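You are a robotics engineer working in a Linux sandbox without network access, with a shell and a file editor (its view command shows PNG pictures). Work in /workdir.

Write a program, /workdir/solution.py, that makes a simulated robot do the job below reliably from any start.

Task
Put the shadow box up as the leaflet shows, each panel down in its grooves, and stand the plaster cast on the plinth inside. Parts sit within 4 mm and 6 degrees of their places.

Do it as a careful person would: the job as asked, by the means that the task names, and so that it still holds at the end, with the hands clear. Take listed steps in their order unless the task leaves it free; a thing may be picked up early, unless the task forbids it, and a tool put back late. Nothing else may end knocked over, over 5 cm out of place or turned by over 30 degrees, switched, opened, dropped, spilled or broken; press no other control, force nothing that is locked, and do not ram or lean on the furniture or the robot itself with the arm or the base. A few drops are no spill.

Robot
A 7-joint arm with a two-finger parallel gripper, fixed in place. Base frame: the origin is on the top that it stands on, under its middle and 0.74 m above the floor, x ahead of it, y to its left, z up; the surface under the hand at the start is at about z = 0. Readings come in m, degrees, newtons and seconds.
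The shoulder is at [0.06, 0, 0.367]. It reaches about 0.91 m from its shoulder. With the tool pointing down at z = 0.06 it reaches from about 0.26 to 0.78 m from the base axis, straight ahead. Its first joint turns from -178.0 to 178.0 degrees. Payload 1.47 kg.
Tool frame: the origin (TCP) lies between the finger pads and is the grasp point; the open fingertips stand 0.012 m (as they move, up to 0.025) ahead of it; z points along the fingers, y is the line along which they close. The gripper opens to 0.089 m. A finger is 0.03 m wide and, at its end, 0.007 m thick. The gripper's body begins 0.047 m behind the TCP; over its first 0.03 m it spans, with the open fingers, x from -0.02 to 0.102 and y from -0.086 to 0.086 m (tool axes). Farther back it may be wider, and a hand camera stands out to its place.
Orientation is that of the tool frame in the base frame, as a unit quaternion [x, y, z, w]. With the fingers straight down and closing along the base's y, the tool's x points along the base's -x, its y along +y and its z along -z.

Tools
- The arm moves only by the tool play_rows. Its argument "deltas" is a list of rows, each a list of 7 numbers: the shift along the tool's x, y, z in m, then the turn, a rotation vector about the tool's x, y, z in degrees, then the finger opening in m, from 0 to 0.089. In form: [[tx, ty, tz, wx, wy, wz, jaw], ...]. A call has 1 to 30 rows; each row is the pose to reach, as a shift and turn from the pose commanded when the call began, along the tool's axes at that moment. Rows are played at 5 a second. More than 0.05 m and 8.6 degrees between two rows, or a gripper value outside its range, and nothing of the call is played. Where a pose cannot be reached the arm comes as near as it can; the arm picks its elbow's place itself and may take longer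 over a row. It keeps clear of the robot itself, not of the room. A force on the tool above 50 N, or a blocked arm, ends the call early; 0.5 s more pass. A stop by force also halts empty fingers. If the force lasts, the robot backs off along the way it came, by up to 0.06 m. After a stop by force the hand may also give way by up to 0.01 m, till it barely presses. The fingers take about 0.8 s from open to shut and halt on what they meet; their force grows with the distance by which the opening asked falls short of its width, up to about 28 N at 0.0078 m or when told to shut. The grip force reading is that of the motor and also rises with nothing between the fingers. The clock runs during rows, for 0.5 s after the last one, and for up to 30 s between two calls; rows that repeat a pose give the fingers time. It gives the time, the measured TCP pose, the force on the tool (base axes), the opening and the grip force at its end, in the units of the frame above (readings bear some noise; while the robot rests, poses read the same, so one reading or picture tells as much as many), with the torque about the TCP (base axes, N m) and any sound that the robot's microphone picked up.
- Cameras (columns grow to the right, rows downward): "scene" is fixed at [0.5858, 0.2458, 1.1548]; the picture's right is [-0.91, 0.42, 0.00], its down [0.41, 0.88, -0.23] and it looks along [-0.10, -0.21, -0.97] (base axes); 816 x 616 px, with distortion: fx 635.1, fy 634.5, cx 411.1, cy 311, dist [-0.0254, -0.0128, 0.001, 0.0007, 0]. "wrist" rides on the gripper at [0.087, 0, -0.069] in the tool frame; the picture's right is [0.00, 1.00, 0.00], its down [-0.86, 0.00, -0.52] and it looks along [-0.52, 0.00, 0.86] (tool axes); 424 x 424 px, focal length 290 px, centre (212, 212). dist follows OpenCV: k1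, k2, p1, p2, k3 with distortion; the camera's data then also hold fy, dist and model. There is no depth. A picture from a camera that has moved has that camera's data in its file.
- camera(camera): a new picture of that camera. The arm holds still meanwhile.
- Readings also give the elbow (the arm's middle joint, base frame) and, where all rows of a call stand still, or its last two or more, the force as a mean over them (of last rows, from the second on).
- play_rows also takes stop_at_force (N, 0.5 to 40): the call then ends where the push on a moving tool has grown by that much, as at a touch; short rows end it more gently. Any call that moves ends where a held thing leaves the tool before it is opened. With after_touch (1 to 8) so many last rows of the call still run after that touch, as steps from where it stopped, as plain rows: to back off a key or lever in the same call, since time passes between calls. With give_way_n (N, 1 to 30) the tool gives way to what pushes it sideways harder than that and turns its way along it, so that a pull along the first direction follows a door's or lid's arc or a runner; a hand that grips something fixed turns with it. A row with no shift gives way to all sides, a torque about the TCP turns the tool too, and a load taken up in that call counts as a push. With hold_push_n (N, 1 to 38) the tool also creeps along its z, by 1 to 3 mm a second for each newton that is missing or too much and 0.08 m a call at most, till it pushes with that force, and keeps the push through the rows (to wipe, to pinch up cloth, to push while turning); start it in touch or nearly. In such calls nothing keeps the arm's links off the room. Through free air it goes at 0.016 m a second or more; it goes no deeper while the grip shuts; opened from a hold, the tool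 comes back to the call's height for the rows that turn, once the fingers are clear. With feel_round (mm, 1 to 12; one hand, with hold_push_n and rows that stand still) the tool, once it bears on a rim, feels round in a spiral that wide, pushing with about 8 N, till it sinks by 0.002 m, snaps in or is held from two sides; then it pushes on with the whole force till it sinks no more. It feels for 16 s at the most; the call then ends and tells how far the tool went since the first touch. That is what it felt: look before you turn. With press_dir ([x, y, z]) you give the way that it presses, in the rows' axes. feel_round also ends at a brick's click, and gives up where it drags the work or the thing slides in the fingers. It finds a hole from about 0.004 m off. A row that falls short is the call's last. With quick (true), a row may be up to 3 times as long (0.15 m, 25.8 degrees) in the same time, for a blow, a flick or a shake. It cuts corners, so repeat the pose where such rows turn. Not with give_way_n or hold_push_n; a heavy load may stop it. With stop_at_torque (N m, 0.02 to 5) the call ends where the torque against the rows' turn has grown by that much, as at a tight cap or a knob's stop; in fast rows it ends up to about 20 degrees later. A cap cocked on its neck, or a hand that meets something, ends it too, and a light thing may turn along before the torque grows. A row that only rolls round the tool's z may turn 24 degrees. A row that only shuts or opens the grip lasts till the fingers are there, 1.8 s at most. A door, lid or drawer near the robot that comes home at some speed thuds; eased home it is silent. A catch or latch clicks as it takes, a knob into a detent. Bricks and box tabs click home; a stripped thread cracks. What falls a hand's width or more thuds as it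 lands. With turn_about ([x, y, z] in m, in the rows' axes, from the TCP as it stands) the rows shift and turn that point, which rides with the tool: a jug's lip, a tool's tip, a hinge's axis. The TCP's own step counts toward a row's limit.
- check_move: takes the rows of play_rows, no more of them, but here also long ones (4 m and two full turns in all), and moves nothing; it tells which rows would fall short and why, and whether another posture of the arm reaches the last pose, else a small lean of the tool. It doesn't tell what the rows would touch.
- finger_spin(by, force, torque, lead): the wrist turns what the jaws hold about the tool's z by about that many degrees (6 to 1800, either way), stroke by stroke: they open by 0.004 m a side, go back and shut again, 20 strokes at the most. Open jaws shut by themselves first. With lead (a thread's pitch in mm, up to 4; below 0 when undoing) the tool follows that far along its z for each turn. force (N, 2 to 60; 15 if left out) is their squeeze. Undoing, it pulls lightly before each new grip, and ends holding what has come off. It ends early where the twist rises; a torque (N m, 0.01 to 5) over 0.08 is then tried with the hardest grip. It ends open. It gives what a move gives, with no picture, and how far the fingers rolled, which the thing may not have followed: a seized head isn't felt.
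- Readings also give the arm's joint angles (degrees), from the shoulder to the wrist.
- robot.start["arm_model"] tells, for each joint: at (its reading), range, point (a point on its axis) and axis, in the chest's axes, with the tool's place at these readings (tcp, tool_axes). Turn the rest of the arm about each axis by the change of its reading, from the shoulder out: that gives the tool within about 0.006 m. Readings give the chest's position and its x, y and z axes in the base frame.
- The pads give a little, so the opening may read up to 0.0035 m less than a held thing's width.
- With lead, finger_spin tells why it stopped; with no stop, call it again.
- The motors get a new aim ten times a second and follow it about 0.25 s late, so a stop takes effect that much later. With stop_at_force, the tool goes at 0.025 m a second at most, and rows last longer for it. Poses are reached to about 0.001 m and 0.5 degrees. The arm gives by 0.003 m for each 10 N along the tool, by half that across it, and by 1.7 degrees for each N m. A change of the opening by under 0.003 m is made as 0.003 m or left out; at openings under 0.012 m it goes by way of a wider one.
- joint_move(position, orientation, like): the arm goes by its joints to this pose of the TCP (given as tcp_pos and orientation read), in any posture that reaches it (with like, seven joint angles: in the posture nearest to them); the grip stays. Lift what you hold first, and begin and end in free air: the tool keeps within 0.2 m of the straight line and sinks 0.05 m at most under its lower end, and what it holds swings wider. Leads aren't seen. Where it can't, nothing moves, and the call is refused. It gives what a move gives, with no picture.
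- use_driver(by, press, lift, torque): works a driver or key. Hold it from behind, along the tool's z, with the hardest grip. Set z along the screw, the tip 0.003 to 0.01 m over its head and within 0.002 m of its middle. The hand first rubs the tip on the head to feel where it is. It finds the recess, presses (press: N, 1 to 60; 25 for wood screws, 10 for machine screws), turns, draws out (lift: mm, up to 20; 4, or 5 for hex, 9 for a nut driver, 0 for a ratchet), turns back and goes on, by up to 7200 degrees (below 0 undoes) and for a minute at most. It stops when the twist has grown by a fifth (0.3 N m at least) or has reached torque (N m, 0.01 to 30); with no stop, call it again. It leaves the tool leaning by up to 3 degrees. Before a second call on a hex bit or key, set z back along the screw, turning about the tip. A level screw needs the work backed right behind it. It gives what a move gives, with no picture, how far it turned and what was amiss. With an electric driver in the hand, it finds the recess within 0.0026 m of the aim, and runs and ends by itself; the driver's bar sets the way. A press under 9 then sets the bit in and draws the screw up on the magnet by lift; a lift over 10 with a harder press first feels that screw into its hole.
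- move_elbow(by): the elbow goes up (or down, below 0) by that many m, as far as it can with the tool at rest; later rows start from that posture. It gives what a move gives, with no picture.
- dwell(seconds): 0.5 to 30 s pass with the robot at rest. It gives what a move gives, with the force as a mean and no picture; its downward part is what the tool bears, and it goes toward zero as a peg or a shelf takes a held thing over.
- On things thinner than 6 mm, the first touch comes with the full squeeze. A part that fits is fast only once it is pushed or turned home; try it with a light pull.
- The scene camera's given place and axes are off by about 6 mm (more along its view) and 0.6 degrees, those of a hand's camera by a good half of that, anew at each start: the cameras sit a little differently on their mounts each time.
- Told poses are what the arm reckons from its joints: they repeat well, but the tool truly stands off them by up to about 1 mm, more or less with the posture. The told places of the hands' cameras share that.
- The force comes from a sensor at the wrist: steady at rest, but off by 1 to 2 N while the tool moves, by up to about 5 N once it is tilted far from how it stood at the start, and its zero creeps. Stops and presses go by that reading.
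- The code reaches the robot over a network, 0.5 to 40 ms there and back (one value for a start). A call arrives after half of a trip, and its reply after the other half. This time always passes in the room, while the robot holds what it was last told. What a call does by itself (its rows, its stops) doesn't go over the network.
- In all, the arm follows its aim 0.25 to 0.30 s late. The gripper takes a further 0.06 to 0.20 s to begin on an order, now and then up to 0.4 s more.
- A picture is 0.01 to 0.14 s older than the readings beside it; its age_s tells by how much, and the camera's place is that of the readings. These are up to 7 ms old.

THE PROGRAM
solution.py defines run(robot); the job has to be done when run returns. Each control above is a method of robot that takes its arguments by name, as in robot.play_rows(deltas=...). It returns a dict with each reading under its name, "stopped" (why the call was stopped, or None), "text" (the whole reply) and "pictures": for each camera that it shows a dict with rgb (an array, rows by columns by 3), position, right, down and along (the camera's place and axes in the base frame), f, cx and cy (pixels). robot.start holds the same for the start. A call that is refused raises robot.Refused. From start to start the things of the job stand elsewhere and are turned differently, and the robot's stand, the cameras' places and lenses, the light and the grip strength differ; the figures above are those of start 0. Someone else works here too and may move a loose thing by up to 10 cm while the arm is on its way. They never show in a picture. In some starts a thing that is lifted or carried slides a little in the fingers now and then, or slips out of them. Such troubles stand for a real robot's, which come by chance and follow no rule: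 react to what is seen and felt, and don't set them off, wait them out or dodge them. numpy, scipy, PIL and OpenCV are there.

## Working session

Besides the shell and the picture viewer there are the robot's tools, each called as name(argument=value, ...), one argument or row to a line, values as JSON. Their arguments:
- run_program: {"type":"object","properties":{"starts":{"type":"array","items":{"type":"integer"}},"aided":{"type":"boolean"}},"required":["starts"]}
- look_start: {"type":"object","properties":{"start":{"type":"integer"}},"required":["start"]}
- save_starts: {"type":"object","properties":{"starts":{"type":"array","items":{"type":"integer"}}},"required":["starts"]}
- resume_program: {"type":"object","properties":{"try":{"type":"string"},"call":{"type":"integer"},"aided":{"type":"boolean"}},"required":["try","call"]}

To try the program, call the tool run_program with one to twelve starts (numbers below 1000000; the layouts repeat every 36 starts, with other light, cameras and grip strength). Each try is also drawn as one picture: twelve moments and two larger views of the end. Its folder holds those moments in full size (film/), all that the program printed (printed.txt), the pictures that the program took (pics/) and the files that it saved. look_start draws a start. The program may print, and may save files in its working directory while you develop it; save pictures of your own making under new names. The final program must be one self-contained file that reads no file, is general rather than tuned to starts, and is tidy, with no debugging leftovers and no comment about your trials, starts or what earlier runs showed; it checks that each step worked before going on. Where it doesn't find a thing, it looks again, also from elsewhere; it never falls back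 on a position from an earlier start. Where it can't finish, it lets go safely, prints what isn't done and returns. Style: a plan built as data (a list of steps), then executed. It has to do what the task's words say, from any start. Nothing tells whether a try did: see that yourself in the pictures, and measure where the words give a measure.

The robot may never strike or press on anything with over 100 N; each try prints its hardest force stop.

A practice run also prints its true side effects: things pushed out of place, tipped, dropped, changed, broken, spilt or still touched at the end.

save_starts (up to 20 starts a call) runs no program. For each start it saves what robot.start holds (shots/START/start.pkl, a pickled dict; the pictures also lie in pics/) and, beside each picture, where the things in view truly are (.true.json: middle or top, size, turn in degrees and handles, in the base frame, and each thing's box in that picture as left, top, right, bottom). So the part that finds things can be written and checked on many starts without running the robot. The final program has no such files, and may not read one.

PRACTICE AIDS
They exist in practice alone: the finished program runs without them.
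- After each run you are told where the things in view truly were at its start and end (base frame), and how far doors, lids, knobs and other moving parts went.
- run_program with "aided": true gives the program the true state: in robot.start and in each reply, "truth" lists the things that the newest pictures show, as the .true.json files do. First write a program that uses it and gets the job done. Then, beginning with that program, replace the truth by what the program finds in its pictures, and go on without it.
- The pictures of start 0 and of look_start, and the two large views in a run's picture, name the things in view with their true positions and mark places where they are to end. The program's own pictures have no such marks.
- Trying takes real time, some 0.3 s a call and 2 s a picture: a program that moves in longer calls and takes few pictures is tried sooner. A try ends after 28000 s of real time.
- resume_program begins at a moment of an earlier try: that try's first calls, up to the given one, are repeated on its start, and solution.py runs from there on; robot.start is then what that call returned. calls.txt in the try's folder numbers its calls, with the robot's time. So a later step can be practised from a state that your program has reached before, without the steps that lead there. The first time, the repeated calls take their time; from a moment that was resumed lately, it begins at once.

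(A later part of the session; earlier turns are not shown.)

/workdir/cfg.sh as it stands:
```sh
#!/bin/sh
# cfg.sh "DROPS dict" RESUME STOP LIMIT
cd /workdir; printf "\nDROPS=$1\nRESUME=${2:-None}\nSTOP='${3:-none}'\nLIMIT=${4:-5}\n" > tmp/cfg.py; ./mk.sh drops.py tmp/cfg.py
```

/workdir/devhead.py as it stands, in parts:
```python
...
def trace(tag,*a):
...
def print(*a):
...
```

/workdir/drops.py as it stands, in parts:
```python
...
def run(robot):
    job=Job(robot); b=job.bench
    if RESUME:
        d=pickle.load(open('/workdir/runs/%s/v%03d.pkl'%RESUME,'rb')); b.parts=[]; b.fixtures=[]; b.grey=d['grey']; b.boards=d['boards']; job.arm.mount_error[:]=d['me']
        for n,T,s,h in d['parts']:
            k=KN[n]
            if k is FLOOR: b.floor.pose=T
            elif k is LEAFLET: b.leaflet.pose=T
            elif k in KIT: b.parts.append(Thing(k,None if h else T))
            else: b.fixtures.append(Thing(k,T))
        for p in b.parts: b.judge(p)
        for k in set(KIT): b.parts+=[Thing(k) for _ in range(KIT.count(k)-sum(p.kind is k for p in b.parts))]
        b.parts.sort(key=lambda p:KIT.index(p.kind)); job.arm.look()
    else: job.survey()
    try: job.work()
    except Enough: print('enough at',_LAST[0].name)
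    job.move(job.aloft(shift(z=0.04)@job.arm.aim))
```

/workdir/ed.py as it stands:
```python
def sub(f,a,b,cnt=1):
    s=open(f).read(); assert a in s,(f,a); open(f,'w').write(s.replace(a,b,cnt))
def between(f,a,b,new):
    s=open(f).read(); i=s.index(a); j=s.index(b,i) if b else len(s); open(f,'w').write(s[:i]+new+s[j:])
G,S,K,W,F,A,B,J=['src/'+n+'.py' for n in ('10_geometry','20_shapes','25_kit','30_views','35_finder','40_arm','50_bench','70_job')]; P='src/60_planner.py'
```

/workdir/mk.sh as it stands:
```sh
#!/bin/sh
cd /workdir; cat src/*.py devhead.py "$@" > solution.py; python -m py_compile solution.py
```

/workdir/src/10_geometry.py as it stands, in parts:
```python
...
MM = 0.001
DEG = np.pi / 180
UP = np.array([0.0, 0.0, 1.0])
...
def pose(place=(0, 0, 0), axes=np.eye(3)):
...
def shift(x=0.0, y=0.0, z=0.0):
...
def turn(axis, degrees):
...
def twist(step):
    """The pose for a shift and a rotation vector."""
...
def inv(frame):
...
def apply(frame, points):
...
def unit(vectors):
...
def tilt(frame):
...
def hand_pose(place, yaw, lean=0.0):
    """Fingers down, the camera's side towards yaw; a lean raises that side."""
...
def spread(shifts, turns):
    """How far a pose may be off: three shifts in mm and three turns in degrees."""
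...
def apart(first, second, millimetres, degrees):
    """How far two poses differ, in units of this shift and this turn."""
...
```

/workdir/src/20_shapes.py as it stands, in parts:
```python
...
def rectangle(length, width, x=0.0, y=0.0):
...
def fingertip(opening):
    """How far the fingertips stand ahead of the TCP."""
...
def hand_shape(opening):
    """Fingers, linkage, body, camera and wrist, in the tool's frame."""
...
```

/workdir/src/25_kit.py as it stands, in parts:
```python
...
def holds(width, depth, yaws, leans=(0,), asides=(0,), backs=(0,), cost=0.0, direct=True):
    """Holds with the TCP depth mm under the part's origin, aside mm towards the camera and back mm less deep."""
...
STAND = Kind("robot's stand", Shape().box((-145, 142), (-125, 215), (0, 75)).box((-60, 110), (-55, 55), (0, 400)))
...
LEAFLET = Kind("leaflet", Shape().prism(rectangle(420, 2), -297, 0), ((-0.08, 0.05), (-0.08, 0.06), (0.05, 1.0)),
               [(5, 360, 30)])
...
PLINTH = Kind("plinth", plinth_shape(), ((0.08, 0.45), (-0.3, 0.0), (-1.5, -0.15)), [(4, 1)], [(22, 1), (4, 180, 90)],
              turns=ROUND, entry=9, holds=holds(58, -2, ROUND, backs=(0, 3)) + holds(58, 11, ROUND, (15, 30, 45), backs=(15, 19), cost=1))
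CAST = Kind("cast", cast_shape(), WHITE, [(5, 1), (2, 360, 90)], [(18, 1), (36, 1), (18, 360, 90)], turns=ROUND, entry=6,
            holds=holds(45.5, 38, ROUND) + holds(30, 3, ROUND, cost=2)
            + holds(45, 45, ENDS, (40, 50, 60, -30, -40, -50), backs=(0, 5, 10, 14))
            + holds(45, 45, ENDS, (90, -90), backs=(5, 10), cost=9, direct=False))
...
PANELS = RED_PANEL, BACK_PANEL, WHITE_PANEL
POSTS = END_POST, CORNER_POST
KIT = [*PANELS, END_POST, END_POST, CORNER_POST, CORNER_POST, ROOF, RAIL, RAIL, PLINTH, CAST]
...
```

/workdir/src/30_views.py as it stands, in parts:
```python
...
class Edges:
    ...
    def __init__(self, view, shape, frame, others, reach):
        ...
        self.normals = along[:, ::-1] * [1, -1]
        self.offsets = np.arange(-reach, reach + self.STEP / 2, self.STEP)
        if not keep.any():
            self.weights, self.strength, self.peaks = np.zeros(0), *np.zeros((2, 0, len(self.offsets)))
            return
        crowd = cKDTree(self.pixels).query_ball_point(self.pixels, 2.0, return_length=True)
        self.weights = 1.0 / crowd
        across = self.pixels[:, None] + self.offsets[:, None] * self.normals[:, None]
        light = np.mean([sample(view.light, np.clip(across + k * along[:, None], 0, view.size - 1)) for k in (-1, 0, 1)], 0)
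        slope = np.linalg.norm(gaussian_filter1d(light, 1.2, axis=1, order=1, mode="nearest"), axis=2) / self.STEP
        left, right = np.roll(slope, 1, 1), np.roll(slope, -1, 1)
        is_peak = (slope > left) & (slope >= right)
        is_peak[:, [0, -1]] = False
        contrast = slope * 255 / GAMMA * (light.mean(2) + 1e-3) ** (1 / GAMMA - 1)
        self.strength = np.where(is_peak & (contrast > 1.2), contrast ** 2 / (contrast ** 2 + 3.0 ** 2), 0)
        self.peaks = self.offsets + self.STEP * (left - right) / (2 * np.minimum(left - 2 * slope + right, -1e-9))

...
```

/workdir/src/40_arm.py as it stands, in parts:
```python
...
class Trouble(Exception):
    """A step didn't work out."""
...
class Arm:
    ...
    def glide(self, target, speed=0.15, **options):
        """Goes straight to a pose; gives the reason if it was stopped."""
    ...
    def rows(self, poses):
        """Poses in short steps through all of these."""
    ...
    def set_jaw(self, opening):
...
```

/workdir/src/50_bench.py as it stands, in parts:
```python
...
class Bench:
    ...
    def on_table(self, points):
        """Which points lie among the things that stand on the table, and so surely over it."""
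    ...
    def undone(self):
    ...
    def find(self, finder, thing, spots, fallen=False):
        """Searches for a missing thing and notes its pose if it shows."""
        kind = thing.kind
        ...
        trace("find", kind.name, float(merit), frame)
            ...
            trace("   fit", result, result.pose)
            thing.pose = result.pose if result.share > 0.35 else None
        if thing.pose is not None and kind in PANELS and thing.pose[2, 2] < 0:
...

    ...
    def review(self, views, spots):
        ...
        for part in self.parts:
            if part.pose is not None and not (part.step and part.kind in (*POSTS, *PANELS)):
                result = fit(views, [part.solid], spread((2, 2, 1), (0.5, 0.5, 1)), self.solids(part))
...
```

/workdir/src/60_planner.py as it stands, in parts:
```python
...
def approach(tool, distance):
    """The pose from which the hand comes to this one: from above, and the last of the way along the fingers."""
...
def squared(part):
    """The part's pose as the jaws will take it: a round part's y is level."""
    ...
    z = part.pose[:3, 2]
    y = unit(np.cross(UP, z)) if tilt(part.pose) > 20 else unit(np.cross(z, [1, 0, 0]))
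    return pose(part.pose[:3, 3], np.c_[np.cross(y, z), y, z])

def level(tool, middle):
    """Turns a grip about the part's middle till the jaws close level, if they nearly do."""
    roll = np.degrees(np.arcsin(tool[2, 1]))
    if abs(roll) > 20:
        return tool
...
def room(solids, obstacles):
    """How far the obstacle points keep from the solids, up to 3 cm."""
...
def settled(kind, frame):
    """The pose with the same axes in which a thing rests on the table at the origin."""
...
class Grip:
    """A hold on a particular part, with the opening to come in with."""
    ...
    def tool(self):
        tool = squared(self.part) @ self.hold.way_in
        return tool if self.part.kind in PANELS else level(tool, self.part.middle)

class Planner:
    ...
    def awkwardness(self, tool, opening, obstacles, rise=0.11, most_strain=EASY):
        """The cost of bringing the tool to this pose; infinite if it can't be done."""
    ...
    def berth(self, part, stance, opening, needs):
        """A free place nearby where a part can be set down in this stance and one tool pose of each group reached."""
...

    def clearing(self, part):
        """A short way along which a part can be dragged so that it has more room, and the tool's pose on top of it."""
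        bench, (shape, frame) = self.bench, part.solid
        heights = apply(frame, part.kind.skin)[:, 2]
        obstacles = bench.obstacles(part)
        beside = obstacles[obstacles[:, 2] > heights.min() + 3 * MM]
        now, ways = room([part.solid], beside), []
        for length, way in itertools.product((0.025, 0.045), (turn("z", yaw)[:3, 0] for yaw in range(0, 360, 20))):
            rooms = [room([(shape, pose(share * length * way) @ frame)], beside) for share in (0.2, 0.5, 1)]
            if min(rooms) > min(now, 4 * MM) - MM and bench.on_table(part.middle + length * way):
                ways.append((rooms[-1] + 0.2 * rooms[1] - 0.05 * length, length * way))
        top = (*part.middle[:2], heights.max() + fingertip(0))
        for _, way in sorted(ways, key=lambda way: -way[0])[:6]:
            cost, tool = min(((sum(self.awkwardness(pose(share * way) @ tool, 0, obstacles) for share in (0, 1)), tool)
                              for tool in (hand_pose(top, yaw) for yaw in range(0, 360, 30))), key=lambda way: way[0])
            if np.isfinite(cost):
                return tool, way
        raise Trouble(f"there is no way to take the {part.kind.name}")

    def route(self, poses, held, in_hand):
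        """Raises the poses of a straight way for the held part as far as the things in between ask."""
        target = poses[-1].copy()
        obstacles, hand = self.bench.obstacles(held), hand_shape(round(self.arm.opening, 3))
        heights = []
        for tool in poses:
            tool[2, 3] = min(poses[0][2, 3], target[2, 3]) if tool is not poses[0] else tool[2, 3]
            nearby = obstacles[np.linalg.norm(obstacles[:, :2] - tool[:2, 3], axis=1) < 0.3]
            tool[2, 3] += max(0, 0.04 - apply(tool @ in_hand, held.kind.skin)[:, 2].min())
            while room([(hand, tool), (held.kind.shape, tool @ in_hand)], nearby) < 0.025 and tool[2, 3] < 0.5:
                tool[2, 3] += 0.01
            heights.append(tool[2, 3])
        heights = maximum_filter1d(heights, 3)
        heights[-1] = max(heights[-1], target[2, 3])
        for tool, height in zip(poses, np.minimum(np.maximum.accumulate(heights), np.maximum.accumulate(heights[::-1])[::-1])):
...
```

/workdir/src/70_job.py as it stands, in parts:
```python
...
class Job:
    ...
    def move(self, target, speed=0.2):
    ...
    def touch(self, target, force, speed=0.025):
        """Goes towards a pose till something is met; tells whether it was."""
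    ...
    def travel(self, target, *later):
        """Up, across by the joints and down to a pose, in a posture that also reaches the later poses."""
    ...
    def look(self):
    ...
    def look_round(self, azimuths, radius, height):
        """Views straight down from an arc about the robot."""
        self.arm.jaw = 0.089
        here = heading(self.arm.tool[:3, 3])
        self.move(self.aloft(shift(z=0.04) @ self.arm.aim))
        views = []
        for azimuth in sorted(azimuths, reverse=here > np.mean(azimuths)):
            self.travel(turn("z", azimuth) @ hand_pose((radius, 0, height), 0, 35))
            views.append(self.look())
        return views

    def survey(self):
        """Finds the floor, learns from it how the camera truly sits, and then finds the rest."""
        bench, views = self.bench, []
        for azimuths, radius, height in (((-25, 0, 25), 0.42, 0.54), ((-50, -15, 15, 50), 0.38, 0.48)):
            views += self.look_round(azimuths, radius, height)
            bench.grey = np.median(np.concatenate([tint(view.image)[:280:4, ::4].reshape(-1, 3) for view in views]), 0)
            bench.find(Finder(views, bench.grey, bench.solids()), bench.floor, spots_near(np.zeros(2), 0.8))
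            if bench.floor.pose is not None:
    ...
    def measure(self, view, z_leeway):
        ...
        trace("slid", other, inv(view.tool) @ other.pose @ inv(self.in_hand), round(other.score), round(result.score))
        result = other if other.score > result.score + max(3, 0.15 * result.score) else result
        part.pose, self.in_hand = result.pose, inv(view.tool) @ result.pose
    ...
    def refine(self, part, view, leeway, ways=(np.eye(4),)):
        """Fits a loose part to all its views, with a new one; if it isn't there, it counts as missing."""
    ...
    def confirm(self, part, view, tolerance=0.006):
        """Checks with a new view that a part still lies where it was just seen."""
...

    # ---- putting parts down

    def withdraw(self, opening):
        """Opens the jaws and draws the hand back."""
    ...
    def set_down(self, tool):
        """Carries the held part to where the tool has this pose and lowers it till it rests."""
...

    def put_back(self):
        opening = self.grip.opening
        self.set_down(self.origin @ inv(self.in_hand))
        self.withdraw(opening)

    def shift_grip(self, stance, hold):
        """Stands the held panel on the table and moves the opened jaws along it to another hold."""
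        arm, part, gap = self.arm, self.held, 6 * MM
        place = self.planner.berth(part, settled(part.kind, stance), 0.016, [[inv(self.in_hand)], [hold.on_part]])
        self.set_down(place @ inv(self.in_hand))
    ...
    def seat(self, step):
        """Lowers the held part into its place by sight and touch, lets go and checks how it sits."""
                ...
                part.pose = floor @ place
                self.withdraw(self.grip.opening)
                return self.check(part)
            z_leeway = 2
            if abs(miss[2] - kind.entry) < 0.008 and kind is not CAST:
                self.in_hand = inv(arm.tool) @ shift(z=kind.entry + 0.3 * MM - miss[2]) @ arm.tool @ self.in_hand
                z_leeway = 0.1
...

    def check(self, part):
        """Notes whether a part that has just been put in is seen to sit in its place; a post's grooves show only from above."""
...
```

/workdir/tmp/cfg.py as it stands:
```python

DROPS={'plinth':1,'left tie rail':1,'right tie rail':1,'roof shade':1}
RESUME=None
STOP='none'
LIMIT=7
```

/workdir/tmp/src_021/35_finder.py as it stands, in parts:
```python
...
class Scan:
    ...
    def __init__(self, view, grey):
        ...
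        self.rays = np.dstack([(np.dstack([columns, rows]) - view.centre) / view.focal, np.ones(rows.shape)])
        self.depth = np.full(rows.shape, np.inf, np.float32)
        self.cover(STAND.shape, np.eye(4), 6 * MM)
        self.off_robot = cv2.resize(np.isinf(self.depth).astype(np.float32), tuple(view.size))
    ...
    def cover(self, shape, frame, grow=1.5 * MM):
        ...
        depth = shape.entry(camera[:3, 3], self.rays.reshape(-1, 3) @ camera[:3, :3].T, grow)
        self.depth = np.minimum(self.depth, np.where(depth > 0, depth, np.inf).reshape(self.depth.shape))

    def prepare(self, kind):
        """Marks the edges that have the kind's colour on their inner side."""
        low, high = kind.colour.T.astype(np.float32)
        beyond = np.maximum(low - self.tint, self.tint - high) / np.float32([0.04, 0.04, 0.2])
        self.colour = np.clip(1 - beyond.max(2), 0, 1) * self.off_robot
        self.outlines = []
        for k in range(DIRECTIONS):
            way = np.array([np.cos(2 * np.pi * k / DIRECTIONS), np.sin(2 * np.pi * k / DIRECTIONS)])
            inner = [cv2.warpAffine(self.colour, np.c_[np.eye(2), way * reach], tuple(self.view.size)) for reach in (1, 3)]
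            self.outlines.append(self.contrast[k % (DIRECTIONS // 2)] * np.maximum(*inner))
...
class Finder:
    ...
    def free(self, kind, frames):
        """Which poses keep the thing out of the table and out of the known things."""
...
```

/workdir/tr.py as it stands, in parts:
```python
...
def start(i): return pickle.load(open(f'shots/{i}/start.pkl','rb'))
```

```bash
cd /workdir; export OMP_NUM_THREADS=1 OPENBLAS_NUM_THREADS=1; python - <<'EOF'
from ed import *
# finder: things of the same kind and the leaflet's drawings don't count
sub(F,"""        self.depth = np.full(rows.shape, np.inf, np.float32)
""","""        self.depth, self.owner = np.full(rows.shape, np.inf, np.float32), np.full(rows.shape, None)
""")
sub(F,"""        self.depth = np.minimum(self.depth, np.where(depth > 0, depth, np.inf).reshape(self.depth.shape))
""","""        depth = np.where(depth > 0, depth, np.inf).reshape(self.depth.shape)
        self.owner[depth < self.depth] = shape
        self.depth = np.minimum(self.depth, depth)
""")
sub(F,"""        self.off_robot = cv2.resize(np.isinf(self.depth).astype(np.float32), tuple(self.view.size))
""" .replace("self.view.size","view.size"),"")
sub(F,'''        """Marks the edges that have the kind's colour on their inner side."""''','''        """Marks the edges that have the kind's colour on their inner side, but for those of known look-alikes."""''')
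sub(F,"""        self.colour = np.clip(1 - beyond.max(2), 0, 1) * self.off_robot
""","""        known = np.any([self.owner == other.shape for other in (kind, LEAFLET, STAND)], 0)
        self.colour = np.clip(1 - beyond.max(2), 0, 1) * cv2.resize(np.float32(~known), tuple(self.view.size))
""")
sub(B,"thing.pose = result.pose if result.share > 0.35 else None","thing.pose = result.pose if result.share > 0.35 and (not fallen or finder.free(kind, result.pose[None])[0]) else None")
sub(B,"if part.pose is not None and not (part.step and part.kind in (*POSTS, *PANELS)):","if part.pose is not None and (not part.step or part.kind is CAST):")
# level
sub(P,'''def level(tool, middle):
    """Turns a grip about the part's middle till the jaws close level, if they nearly do."""
    roll = np.degrees(np.arcsin(tool[2, 1]))
    if abs(roll) > 20:''','''def level(tool, middle, most):
    """Turns a grip about the part's middle till the jaws close level, if that takes at most so many degrees."""
    roll = np.degrees(np.arcsin(tool[2, 1]))
    if abs(roll) > most:''')
sub(P,"""        tool = squared(self.part) @ self.hold.way_in
        return tool if self.part.kind in PANELS else level(tool, self.part.middle)""","""        kind = self.part.kind
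        return level(squared(self.part) @ self.hold.way_in, self.part.middle, 0 if kind in PANELS else 20 if kind in (*POSTS, CAST) else 6)""")
sub(P,"if tilt(part.pose) > 20 else unit","if tilt(part.pose) > 6 else unit")
# clearing
between(P,"    def clearing(self, part):","    def route(",'''    def clearing(self, part):
        """A short way along which a part can be dragged so that it has more room, and the tool's pose on top of it."""
        bench, (shape, frame) = self.bench, part.solid
        skin, obstacles = apply(frame, part.kind.skin), bench.obstacles(part)
        beside = obstacles[obstacles[:, 2] > skin[:, 2].min() + 5 * MM]
        grips = [Grip(part, hold, part.kind.gap) for hold in part.kind.holds[:40]]
        hands = [(hand_shape(round(grip.opening, 3)), grip.tool()) for grip in grips if grip.tool()[2, 2] < -0.4][:6]
        nearby = obstacles[np.linalg.norm(obstacles - part.middle, axis=1) < 0.35]
        now, ways = room([part.solid], beside), []
        for length, way in itertools.product((0.025, 0.045, 0.07, 0.1), (turn("z", yaw)[:3, 0] for yaw in range(0, 360, 20))):
            rooms = [room([(shape, pose(share * length * way) @ frame)], beside) for share in (0.15, 0.4, 0.7, 1)]
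            if min(rooms) > min(now, 4 * MM) - MM and bench.on_table(part.middle + length * way):
                for_hand = max((room([(hand, pose(length * way) @ tool)], nearby) for hand, tool in hands), default=0)
                ways.append((min(for_hand, 0.015) + 0.5 * rooms[-1] + 0.2 * rooms[1] - 0.1 * length, length * way))
        extent = (part.kind.skin[:, 0].max() - 0.015) * frame[:3, 0]
        pads = np.c_[rectangle(0.03, 0.014), np.full(4, fingertip(0))]
        for lean, (_, way) in itertools.product((0, 20, 35, 50), sorted(ways, key=lambda way: -way[0])[:6]):
            leaning, options = twist(np.r_[0, 0, 0, lean * DEG * unit(np.cross(UP, way))]), []
            for share, yaw in itertools.product((0, 0.5, -0.5, 0.9, -0.9), range(0, 360, 30)):
                tool, spot = leaning @ hand_pose((0, 0, 0), yaw), part.middle + share * extent
                tips = apply(tool, pads)
                spot[2] = skin[np.hypot(*(skin - spot)[:, :2].T) < 0.012, 2].max(initial=spot[2])
                tool = pose(spot - tips[tips[:, 2] < tips[:, 2].min() + 2 * MM].mean(0)) @ tool
                cost = self.awkwardness(tool, 0, obstacles)
                if np.isfinite(cost):
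                    options.append((cost + self.awkwardness(pose(way) @ tool, 0, obstacles) + 2 * abs(share), tool))
            cost, tool = min(options, key=lambda option: option[0], default=(np.inf, None))
            if np.isfinite(cost):
                return tool, way
        part.pose = None
        raise Trouble(f"there is no way to take the {part.kind.name}")

''')
between(J,"        arm.jaw = 0\n        self.travel(shift(z=0.1) @ tool, tool)","    # ---- putting parts down",'''        arm.jaw = 0
        self.travel(approach(tool, 0.1), tool)
        view, before = self.look(), part.middle
        self.confirm(part, view, 0.02)
        self.refine(part, view, spread((4, 4, 2), (2, 2, 4)))
        tool = pose((part.middle - before) * [1, 1, 0]) @ tool
        self.move(approach(shift(z=0.01) @ tool, 0.065))
        self.touch(shift(z=0.01) @ tool, 5)
        if self.touch(shift(z=-0.01) @ tool, 4, 0.015):
            arm.glide(pose(way) @ arm.aim, 0.025, hold_push_n=4, press_dir=(-arm.aim[2, :3]).tolist())
        part.pose, part.views = pose((arm.tool[:3, 3] - tool[:3, 3]) * [1, 1, 0]) @ part.pose, []
        self.move(shift(z=0.01) @ arm.aim)
        self.move(approach(arm.aim, 0.1))
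        self.refine(part, self.look(), spread((6, 6, 2), (2, 2, 8)))

''')
between(J,"    def put_back(self):","    def shift_grip(",'''    def put_back(self):
        """Returns a post to where it was taken from; any other part is set down on a free place."""
        part, opening, place = self.held, self.grip.opening, self.origin
        if part.kind not in POSTS:
            place = self.planner.berth(part, settled(part.kind, np.eye(4)), opening, [[inv(self.in_hand)]])
        self.set_down(place @ inv(self.in_hand))
        self.withdraw(opening)

''')
sub(J,"result = other if other.score > result.score + max(3, 0.15 * result.score) else result","""doubt = max(3, 0.15 * result.score) if apart(other.pose, result.pose, 5, 4) > 1 else 0
        result = other if other.score > result.score + doubt else result""")
sub(J,"""                self.withdraw(self.grip.opening)
                return self.check(part)
""","""                self.withdraw(self.grip.opening)
                if miss[2] > 2 * MM and kind not in (PLINTH, CAST) and arm.tool[2, 2] < -0.99:
                    self.press_home(part, miss[2])
                return self.check(part)
""")
sub(J,"    def check(self, part):",'''    def press_home(self, part, proud):
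        """Presses a part that stopped short down with a fingertip, and feels whether it is home then."""
        arm = self.arm
        top = apply(part.pose, [0, 0, part.kind.skin[:, 2].max()])
        tool = pose(top, arm.aim[:3, :3]) @ shift(y=3 * MM, z=-fingertip(0))
        self.move(shift(z=proud + 0.025) @ pose((*arm.aim[:2, 3], tool[2, 3]), tool[:3, :3]))
        arm.set_jaw(0)
        self.move(shift(z=proud + 0.01) @ tool)
        self.touch(shift(z=-0.008) @ tool, 10)
        proud = arm.tool[2, 3] - tool[2, 3]
        trace("press", proud / MM)
        self.move(shift(z=0.025) @ arm.aim)
        arm.jaw = 0.05
        self.move(shift(z=0.04) @ arm.aim)
        if proud > 2.5 * MM:
            part.pose = shift(z=proud) @ part.pose
            raise Trouble(f"the {part.kind.name} sticks above its place")

    def check(self, part):''')
EOF
grep -n "DROP\|^[0-9]* *4[23][0-9]\." runs/037_start150/calls.txt | head -12; grep -n " 55[789]\.\| 56[0-6]\." runs/037_start149/calls.txt; grep -n " 41[5-7]\." runs/037_start151/calls.txt;  grep -n " 22[5-8]\." runs/037_start155/calls.txt; grep -n " 41[4-6]\." runs/037_start150/calls.txt
```

```text
248:248 420.0 s camera
249:249 422.6 s play_rows
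250:250 424.1 s play_rows
251:251 426.2 s play_rows
252:252 429.9 s play_rows
253:253 432.9 s play_rows
254:254 434.2 s play_rows
255:255 435.8 s play_rows
256:256 435.8 s camera
257:257 437.3 s play_rows
258:258 439.8 s joint_move
333:333 558.2 s play_rows
334:334 559.3 s play_rows
335:335 562.7 s joint_move
336:336 562.8 s camera
337:337 564.0 s joint_move
338:338 564.1 s camera
339:339 565.3 s joint_move
340:340 565.4 s camera
249:249 416.0 s play_rows
250:250 417.3 s play_rows
127:127 225.3 s play_rows
128:128 226.8 s play_rows
129:129 228.4 s play_rows
245:245 414.0 s play_rows
246:246 415.4 s play_rows
```

```bash
cd /workdir; python - <<'EOF'
from ed import *
sub('drops.py',"        b.parts.sort(key=lambda p:KIT.index(p.kind)); job.arm.look()\n","""        b.parts.sort(key=lambda p:KIT.index(p.kind)); job.arm.look()
        if job.arm.opening>0.002 and robot.start['gripper_force']>5 and any(h for *_,h in d['parts']):
            p=next(p for p in b.parts if p.pose is None); job.in_hand=d['in_hand']; job.arm.jaw=0; p.pose=job.origin=job.arm.tool@job.in_hand
            job.grip=Grip(p,min(p.kind.holds,key=lambda h:apart(inv(h.on_part),job.in_hand,10,10)),p.kind.gap)
            try: job.seat(b.undone()[0])
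            except Trouble as e: print(e)
""")
sub('drops.py',"    except Enough: print","    except (Enough,Trouble): print")
EOF
./cfg.sh "{}" "('037_start150',58)" "left tie rail" 5
```

```text
(no output)
```

resume_program(
  try="037_start150",
  call=248,
  aided=true,
)

```text
start 150: the program ran to its end; ended at 752 s after 201 calls; force stops 0; side effects: none; picture: runs/038_start150/film.png
truly, at the start (base frame, m): stage floor middle [0.368, -0.227, 0.014], turned -23.0 degrees; corner post middle [0.492, -0.634, 0.099], turned 90.0 degrees; corner post middle [0.362, -0.634, 0.099], turned 90.0 degrees; end post middle [0.427, -0.634, 0.099], turned 90.0 degrees; end post middle [0.297, -0.633, 0.099], turned 90.0 degrees; back panel middle [0.33, 0.151, 0.083], turned 179.0 degrees; side panel middle [0.329, 0.061, 0.083], turned 179.0 degrees; side panel middle [0.328, -0.029, 0.083], turned 179.0 degrees; tie rail middle [0.363, -0.573, 0.011], turned 165.0 degrees; tie rail middle [0.392, -0.516, 0.011], turned 180.0 degrees; roof shade middle [0.373, -0.44, 0.017], turned 180.0 degrees; turning plinth middle [0.456, -0.029, 0.017], turned -143.0 degrees; plaster cast middle [0.501, 0.117, 0.052], turned -31.0 degrees; leaflet middle [-0.014, -0.441, 0.133], turned 106.0 degrees; parts board middle [0.372, -0.53, 0.011], turned 90.0 degrees
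truly, at the end (base frame, m): stage floor middle [0.368, -0.227, 0.014], turned -23.0 degrees; corner post middle [0.5, -0.198, 0.097], turned -113.0 degrees; corner post middle [0.294, -0.118, 0.096], turned -23.0 degrees; end post middle [0.441, -0.337, 0.096], turned 156.0 degrees; end post middle [0.238, -0.251, 0.096], turned 157.0 degrees; back panel middle [0.393, -0.209, 0.044], turned 123.0 degrees; side panel middle [0.266, -0.183, 0.093], turned 67.0 degrees; side panel middle [0.473, -0.263, 0.126], turned -113.0 degrees; tie rail middle [0.363, -0.573, 0.011], turned 165.0 degrees; tie rail middle [0.392, -0.516, 0.011], turned 180.0 degrees; roof shade middle [0.373, -0.44, 0.017], turned 180.0 degrees; plaster cast middle [0.32, -0.29, 0.041], turned -31.0 degrees; parts board middle [0.372, -0.53, 0.011], turned 90.0 degrees
the white panel sticks above its place
white panel: the white panel sticks above its place
white panel: the white panel sticks above its place
white panel: the white panel sticks above its place
white panel: the white panel sticks above its place
white panel: the white panel sticks above its place
enough at white panel
```

```bash
cd /workdir; cut -c1-120 runs/038*/trace.txt | head -30; ./cfg.sh "{}" "('037_start149',76)" none 6
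```

```text
  t412 v1 TRUTH: side panel [1.03 1.14 1.14] 0
  t412 v1 held: share 0.87 sup 122 [ 0.37 -0.3 0.11 -0.05 -0.35 -0.07]
  t412 v1 slid: share 0.88 sup 124 [ 0.55 -0.31 -0.27 -0.05 -0.46 -0.05] 60 58
  t412 v1 built: share 0.37 sup 620 [ 0.03 0.05 -0. 0. 0.01 -0.05]
  t412 v1 WIDER: share 0.37 sup 620 [ 0.03 0.05 -0. 0. 0.01 -0.05]
  t418 v1 down: [ -0.42   1.27 156.22] [0.2, 0.1, -0.5] False
  t421 v1 down: [ -0.65   0.68 142.32] [-0.2, 0.2, -0.4] False
  t426 v1 down: [-0.76  0.34 26.45] [0.4, -0.2, 2.6] True
  t434 v1 press: 27.5585
the white panel sticks above its place
== white panel
  t435 v1 choose: 0.0008 [ 10. 0. -30. 180. 0. 0.] 0.0280 True
  t437 v2 still: share 0.66 sup 111 [ 1.18 -0.57 -0.02 -0.04 -0.05 -0.18]
  t437 v2 pick: share 0.66 sup 113 [-0.15 -0.56 -0.01 -0.26 -0.04 -0.19]
  t439 v3 still: share 0.53 sup 112 [ 0.41 0.31 -0.02 0.01 0.02 -0.33]
  t439 v3 pick: share 0.58 sup 227 [-0.53 0.07 -0.01 -0.09 -0.02 0.02]
  t444 v3 grip: 0.0040 [-0.6, 0.5, -0.1]
  t446 v3 lift: 0.0040 0.5000
  t449 v4 TRUTH: side panel [ 12.09   1.61 -14.15] 5
  t449 v4 held: share 0.47 sup 130 [ 4.75 0.27 -3.83 -0.64 -0.2 -0.18]
  t449 v4 slid: share 0.80 sup 129 [ 15.16 -0.32 -12.64 -0.08 -4.79 -0.11] 52 10
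  t449 v4 SLID: True [ 15.22 -0.32 -13.14 -0.08 -4.84 -0.11]
  t449 v4 berth: 1.3251 [473.73 -17.33 155. 0. 0. 60. ] 772
  t459 v4 set down: [-0.27 -0.65 -2.95]
  t464 v4 shifted: 0.0040
  t470 v5 TRUTH: side panel [-6.27  1.47 -0.68] 0
  t470 v5 held: share 0.86 sup 116 [-5.55 -0.33 -1.4 -0.06 -0.68 -0.01]
  t470 v5 slid: share 0.77 sup 126 [-6.52 -0.24 0.85 -0.09 2.39 -0.11] 47 53
  t470 v5 built: share 0.32 sup 612 [ 0.23 0.5 0. -0.01 0. 0.01]
  t470 v5 WIDER: share 0.32 sup 612 [ 0.23 0.5 0. -0.01 0. 0.01]
```

resume_program(
  try="037_start149",
  call=333,
  aided=true,
)

```text
start 149: the program ran to its end; ended at 570 s after 23 calls; force stops 0; side effects: none; picture: runs/039_start149/film.png
truly, at the start (base frame, m): stage floor middle [0.383, -0.239, 0.014], turned -172.0 degrees; corner post middle [0.451, -0.616, 0.099], turned 94.0 degrees; corner post middle [0.321, -0.624, 0.099], turned 94.0 degrees; end post middle [0.386, -0.62, 0.099], turned 94.0 degrees; end post middle [0.256, -0.628, 0.099], turned 94.0 degrees; back panel middle [0.32, 0.151, 0.083], turned 179.0 degrees; side panel middle [0.318, 0.061, 0.083], turned 179.0 degrees; side panel middle [0.316, -0.029, 0.083], turned 179.0 degrees; tie rail middle [0.347, -0.56, 0.011], turned -176.0 degrees; tie rail middle [0.208, -0.641, 0.011], turned 98.0 degrees; roof shade middle [0.319, -0.429, 0.017], turned -176.0 degrees; turning plinth middle [0.523, -0.026, 0.015], turned -78.0 degrees; plaster cast middle [0.44, 0.066, 0.052], turned 124.0 degrees; parts board middle [0.358, 0.062, 0.014], turned 89.0 degrees
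truly, at the end (base frame, m): stage floor middle [0.383, -0.239, 0.014], turned -172.0 degrees; corner post middle [0.286, -0.336, 0.097], turned 98.0 degrees; corner post middle [0.505, -0.302, 0.097], turned -171.0 degrees; end post middle [0.261, -0.168, 0.099], turned 9.0 degrees; end post middle [0.481, -0.151, 0.096], turned 9.0 degrees; back panel middle [0.394, -0.319, 0.092], turned 9.0 degrees; side panel middle [0.502, -0.14, 0.074], turned 99.0 degrees; side panel middle [0.276, -0.261, 0.113], turned -81.0 degrees; tie rail middle [0.491, -0.203, 0.023], turned 135.0 degrees; tie rail middle [0.222, -0.251, 0.005], turned -92.0 degrees; roof shade middle [0.391, -0.294, 0.18], turned -171.0 degrees; turning plinth middle [0.381, -0.227, 0.029], turned 32.0 degrees; plaster cast middle [0.381, -0.227, 0.08], turned -32.0 degrees; parts board middle [0.325, -0.519, 0.011], turned 94.0 degrees
```

```bash
cd /workdir; cut -c1-120 runs/039*/trace.txt | grep -v "^==" | head -40
```

```text
  t543 v0 choose: 0.1135 [ 25. 0. 11. 180. 0. 0.] 0.0720 True
  t546 v1 still: share 0.77 sup 236 [-1.08 0.32 -0.03 0.08 0.03 0.08]
  t546 v1 pick: share 0.77 sup 235 [-1.08 0.3 -0.08 0.43 0.05 0.08]
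  t548 v2 still: share 0.73 sup 247 [-1.31 0.36 0.2 -0.05 0.21 -0.06]
  t548 v2 pick: share 0.72 sup 465 [ 0.06 0.06 0.04 2.02 0.14 -0.05]
  t552 v3 still: share 0.82 sup 175 [-0.29 0.13 0.08 0.01 -0.15 -0.02]
  t554 v3 grip: 0.0559 [-0.6, 0.0, 2.1]
  t555 v3 lift: 0.0559 0.9000
  t559 v4 TRUTH: roof shade [-1.35 -0.93 -0.77] 1
  t559 v4 held: share 0.86 sup 144 [-1.35 -0.37 -0.63 0.07 0.33 0.13]
  t559 v4 slid: share 0.86 sup 144 [-1.34 -0.42 -0.63 -0.07 0.33 0.13] 66 66
  t559 v4 built: share 0.73 sup 196 [ 0.09 -0.29 -0.01 0. -0. 0.04]
  t563 v4 down: [ 0.11 -0.09 16.91] [0.4, -1.0, 1.3] False
  t565 v4 down: [-0.1  -0.71  4.02] [0.2, -0.5, 4.1] False
  t566 v4 down: [0.44 0.   0.91] [0.5, 0.1, -0.4] True
  t569 v5 pick: share 0.81 sup 189 [ 0.66 -0.21 -2.83 -0.12 -1.73 0.46]
```

```bash
cd /workdir; ls; wc -l src/*; cat mk.sh cfg.sh ev.sh tf.sh; cat ed.py; cat devhead.py; cat drops.py
```

```text
__pycache__
cam.py
cfg.sh
dev.py
devhead.py
drops.py
ed.py
ev.sh
exp1.py
exp2.py
exp3.py
exp4.py
exp5.py
exp6.py
exp7.py
exp8.py
exphead.py
lg.py
lib0.py
mk.sh
mont.py
pics
runs
shots
sm.py
solution.py
src
start0
t1.py
t10.py
t2.py
t3.py
t3.sh
t4.py
t5.py
t6.py
t7.py
t8.py
t9.py
tf.sh
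tmp
tr.py
truthfind.py
    85 src/10_geometry.py
   192 src/20_shapes.py
   196 src/25_kit.py
   258 src/30_views.py
   161 src/35_finder.py
   223 src/40_arm.py
   179 src/50_bench.py
   202 src/60_planner.py
   471 src/70_job.py
  1967 total
#!/bin/sh
cd /workdir; cat src/*.py devhead.py "$@" > solution.py; python -m py_compile solution.py
#!/bin/sh
# cfg.sh "DROPS dict" RESUME STOP LIMIT
cd /workdir; printf "\nDROPS=$1\nRESUME=${2:-None}\nSTOP='${3:-none}'\nLIMIT=${4:-5}\n" > tmp/cfg.py; ./mk.sh drops.py tmp/cfg.py
#!/bin/sh
# ev.sh run : unusual events
for d in /workdir/runs/$(printf %03d $1)_start*; do echo "# $(basename $d) blocked:$(grep 'down:' $d/trace.txt | awk -F'[][]' '{split($2,a," "); if (a[3]>3 && $0 ~ /True/) n++} END{print n+0}')"; grep -n "SHORT\|REFUSED\|unwind\|SLID\|LOST\|WIDER\|drag\| met:\|^[a-z]" $d/trace.txt | cut -c1-${2:-90}; done
#!/bin/sh
# tf.sh run start from-pattern [lines]
sed -n "/$3/,\$p" /workdir/runs/$(printf %03d $1)_start$2/trace.txt | grep -v "review\|built\|still\|held:\|^==" | cut -c1-150 | head -${4:-40}
def sub(f,a,b,cnt=1):
    s=open(f).read(); assert a in s,(f,a); open(f,'w').write(s.replace(a,b,cnt))
def between(f,a,b,new):
    s=open(f).read(); i=s.index(a); j=s.index(b,i) if b else len(s); open(f,'w').write(s[:i]+new+s[j:])
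G,S,K,W,F,A,B,J=['src/'+n+'.py' for n in ('10_geometry','20_shapes','25_kit','30_views','35_finder','40_arm','50_bench','70_job')]; P='src/60_planner.py'


import pickle
np.set_printoptions(precision=2,suppress=True,linewidth=200)
_U=spread((1,1,1),(1,1,1))
_N=[0]; _ARM=[None]
def trace(tag,*a):
    out=[]
    for x in a:
        if isinstance(x,Fit): out.append('share %.2f sup %d'%(x.share,x.sought))
        elif isinstance(x,np.ndarray) and x.shape==(4,4): out.append(str(untwist(x)/_U).replace('  ',' ').replace('  ',' ').replace('  ',' '))
        elif isinstance(x,float): out.append('%.4f'%x)
        else: out.append(str(x).replace('\n','; ')[:330])
    with open('trace.txt','a') as f: _print('  t%.0f v%d %s:'%(_ARM[0].state['time_s'] if _ARM[0] else 0,_N[0]-1,tag),*out,file=f)
import builtins; _print=builtins.print
def print(*a):
    with open('trace.txt','a') as f: _print(*a,file=f)
    if str(a[0])!='==': _print(*a)
_init=Arm.__init__
def _i(self,robot): _init(self,_Rob(robot)); _ARM[0]=self
Arm.__init__=_i
def _look(self):
    r=self.robot.camera(camera="wrist"); p=r["pictures"]["wrist"]
    v=View(p,self.opening,self.mount_error); ch=v.tool[:3,3]-self.tool[:3,3]; self.bias,self.aim=self.bias+ch,pose(ch)@self.aim
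    q={k:w for k,w in p.items() if k!='rgb'}; q['png']=cv2.imencode('.png',np.asarray(p['rgb']))[1]
    J=_JOB[0]
    pickle.dump(dict(pic=q,opening=self.opening,me=self.mount_error.copy(),truth=r.get('truth'),t=self.state['time_s'],
        parts=[(a.kind.name,a.pose,a.step is not None,a is J.held) for a in J.bench.others()],grey=J.bench.grey,boards=J.bench.boards,in_hand=J.in_hand),open('v%03d.pkl'%_N[0],'wb')); _N[0]+=1
    T=r.get('truth')
    if T and J.held:
        k=J.held.kind; P=v.tool@J.in_hand; c=apply(P,(k.skin.max(0)+k.skin.min(0))/2)
        t=min(T,key=lambda t:np.linalg.norm(c-t['centre'])); trace('TRUTH',t['name'],(apply(inv(v.tool),t['centre'])-apply(inv(v.tool),c))/MM,t['tilt'])
    return v
Arm.look=_look
_LOG=[]
class _Rob:
    def __init__(s,r): s.r=r; s.start=r.start; s.Refused=r.Refused
    def __getattr__(s,n):
        def f(**k):
            x=getattr(s.r,n)(**k)
            if n!='camera':
                _LOG.append((n,k,{a:b for a,b in x.items() if a not in('pictures','truth')})); pickle.dump(_LOG[-1],open('log.pkl','ab'))
            return x
        return f

_JOB=[None]; _ji=Job.__init__
def _j(self,robot): _ji(self,robot); _JOB[0]=self
Job.__init__=_j

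import time
_R=np.random.default_rng(int(time.time()))
_D=[0]; _S=[0]
def snap(job,tag):
    pic=job.arm.robot.camera(camera='scene'); _S[0]+=1
    cv2.imwrite('s%02d_%s.png'%(_S[0],tag),np.asarray(pic['pictures']['scene']['rgb'])[...,::-1])
    pickle.dump(pic.get('truth'),open('s%02d.pkl'%_S[0],'wb'))
_seat=Job.seat
def _drop_seat(job,step):
    if DROPS.get(step.name,0)<=0: return _seat(job,step)
    DROPS[step.name]-=1; arm,p=job.arm,job.held; _TRIES[0]=0
    _,place=job.planner.goal(step,p,job.in_hand,job.grip.opening)
    tg=shift(z=step.kind.entry+0.038)@job.bench.floor.pose@place@inv(job.in_hand)
    if abs(arm.kinematics.posture(tg)[4])>120: return _seat(job,step)
    rows,last=[],arm.aim
    for target in job.planner.route(arm.line(tg),p,job.in_hand):
        st=untwist(inv(last)@target); c=int(max(np.linalg.norm(st[:3])/0.035,np.linalg.norm(st[3:])/(7.5*DEG)))+1
        rows+=[last@twist(st*s) for s in np.linspace(0,1,c+1)[1:]]; last=target
    n=int(_R.integers(0,len(rows))); k=max(0,n-15)
    if k: arm.follow(rows[:k])
    steps=[untwist(inv(arm.aim)@r) for r in rows[k:n+3]]; w=job.grip.hold.width+0.008
    arm.state=arm.robot.play_rows(deltas=[[*map(float,s[:3]),*np.degrees(s[3:]).tolist(),0.0 if i+k<n else w] for i,s in enumerate(steps)]); arm.aim=arm.tool
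    arm.set_jaw(w); arm.set_jaw(0); print('DROP',step.name,n,len(rows),arm.opening)
    job.check_hold(); _seat(job,step)
Job.seat=_drop_seat
_TRIES=[0]; _tackle=Job.tackle; _LAST=[None]
class Enough(Exception): pass
def _t(job,step):
    if step is not _LAST[0]: _TRIES[0]=0
    _LAST[0]=step; _TRIES[0]+=1
    if _TRIES[0]>LIMIT or step.name==STOP: raise Enough()
    _tackle(job,step)
Job.tackle=_t
_review=Bench.review
def _rv(b,views,spots):
    _review(b,views,spots); snap(_JOB[0],'review')
Bench.review=_rv
KN={k.name:k for k in (FLOOR,CORNER_POST,END_POST,PLINTH,CAST,BACK_PANEL,RED_PANEL,WHITE_PANEL,RAIL,ROOF,STAND,RACK,HOLDER,LEAFLET)}
def run(robot):
    job=Job(robot); b=job.bench
    if RESUME:
        d=pickle.load(open('/workdir/runs/%s/v%03d.pkl'%RESUME,'rb')); b.parts=[]; b.fixtures=[]; b.grey=d['grey']; b.boards=d['boards']; job.arm.mount_error[:]=d['me']
        for n,T,s,h in d['parts']:
            k=KN[n]
            if k is FLOOR: b.floor.pose=T
            elif k is LEAFLET: b.leaflet.pose=T
            elif k in KIT: b.parts.append(Thing(k,None if h else T))
            else: b.fixtures.append(Thing(k,T))
        for p in b.parts: b.judge(p)
        for k in set(KIT): b.parts+=[Thing(k) for _ in range(KIT.count(k)-sum(p.kind is k for p in b.parts))]
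        b.parts.sort(key=lambda p:KIT.index(p.kind)); job.arm.look()
        if job.arm.opening>0.002 and robot.start['gripper_force']>5 and any(h for *_,h in d['parts']):
            p=next(p for p in b.parts if p.pose is None); job.in_hand=d['in_hand']; job.arm.jaw=0; p.pose=job.origin=job.arm.tool@job.in_hand
            job.grip=Grip(p,min(p.kind.holds,key=lambda h:apart(inv(h.on_part),job.in_hand,10,10)),p.kind.gap)
            try: job.seat(b.undone()[0])
            except Trouble as e: print(e)
    else: job.survey()
    try: job.work()
    except (Enough,Trouble): print('enough at',_LAST[0].name)
    job.move(job.aloft(shift(z=0.04)@job.arm.aim))
```

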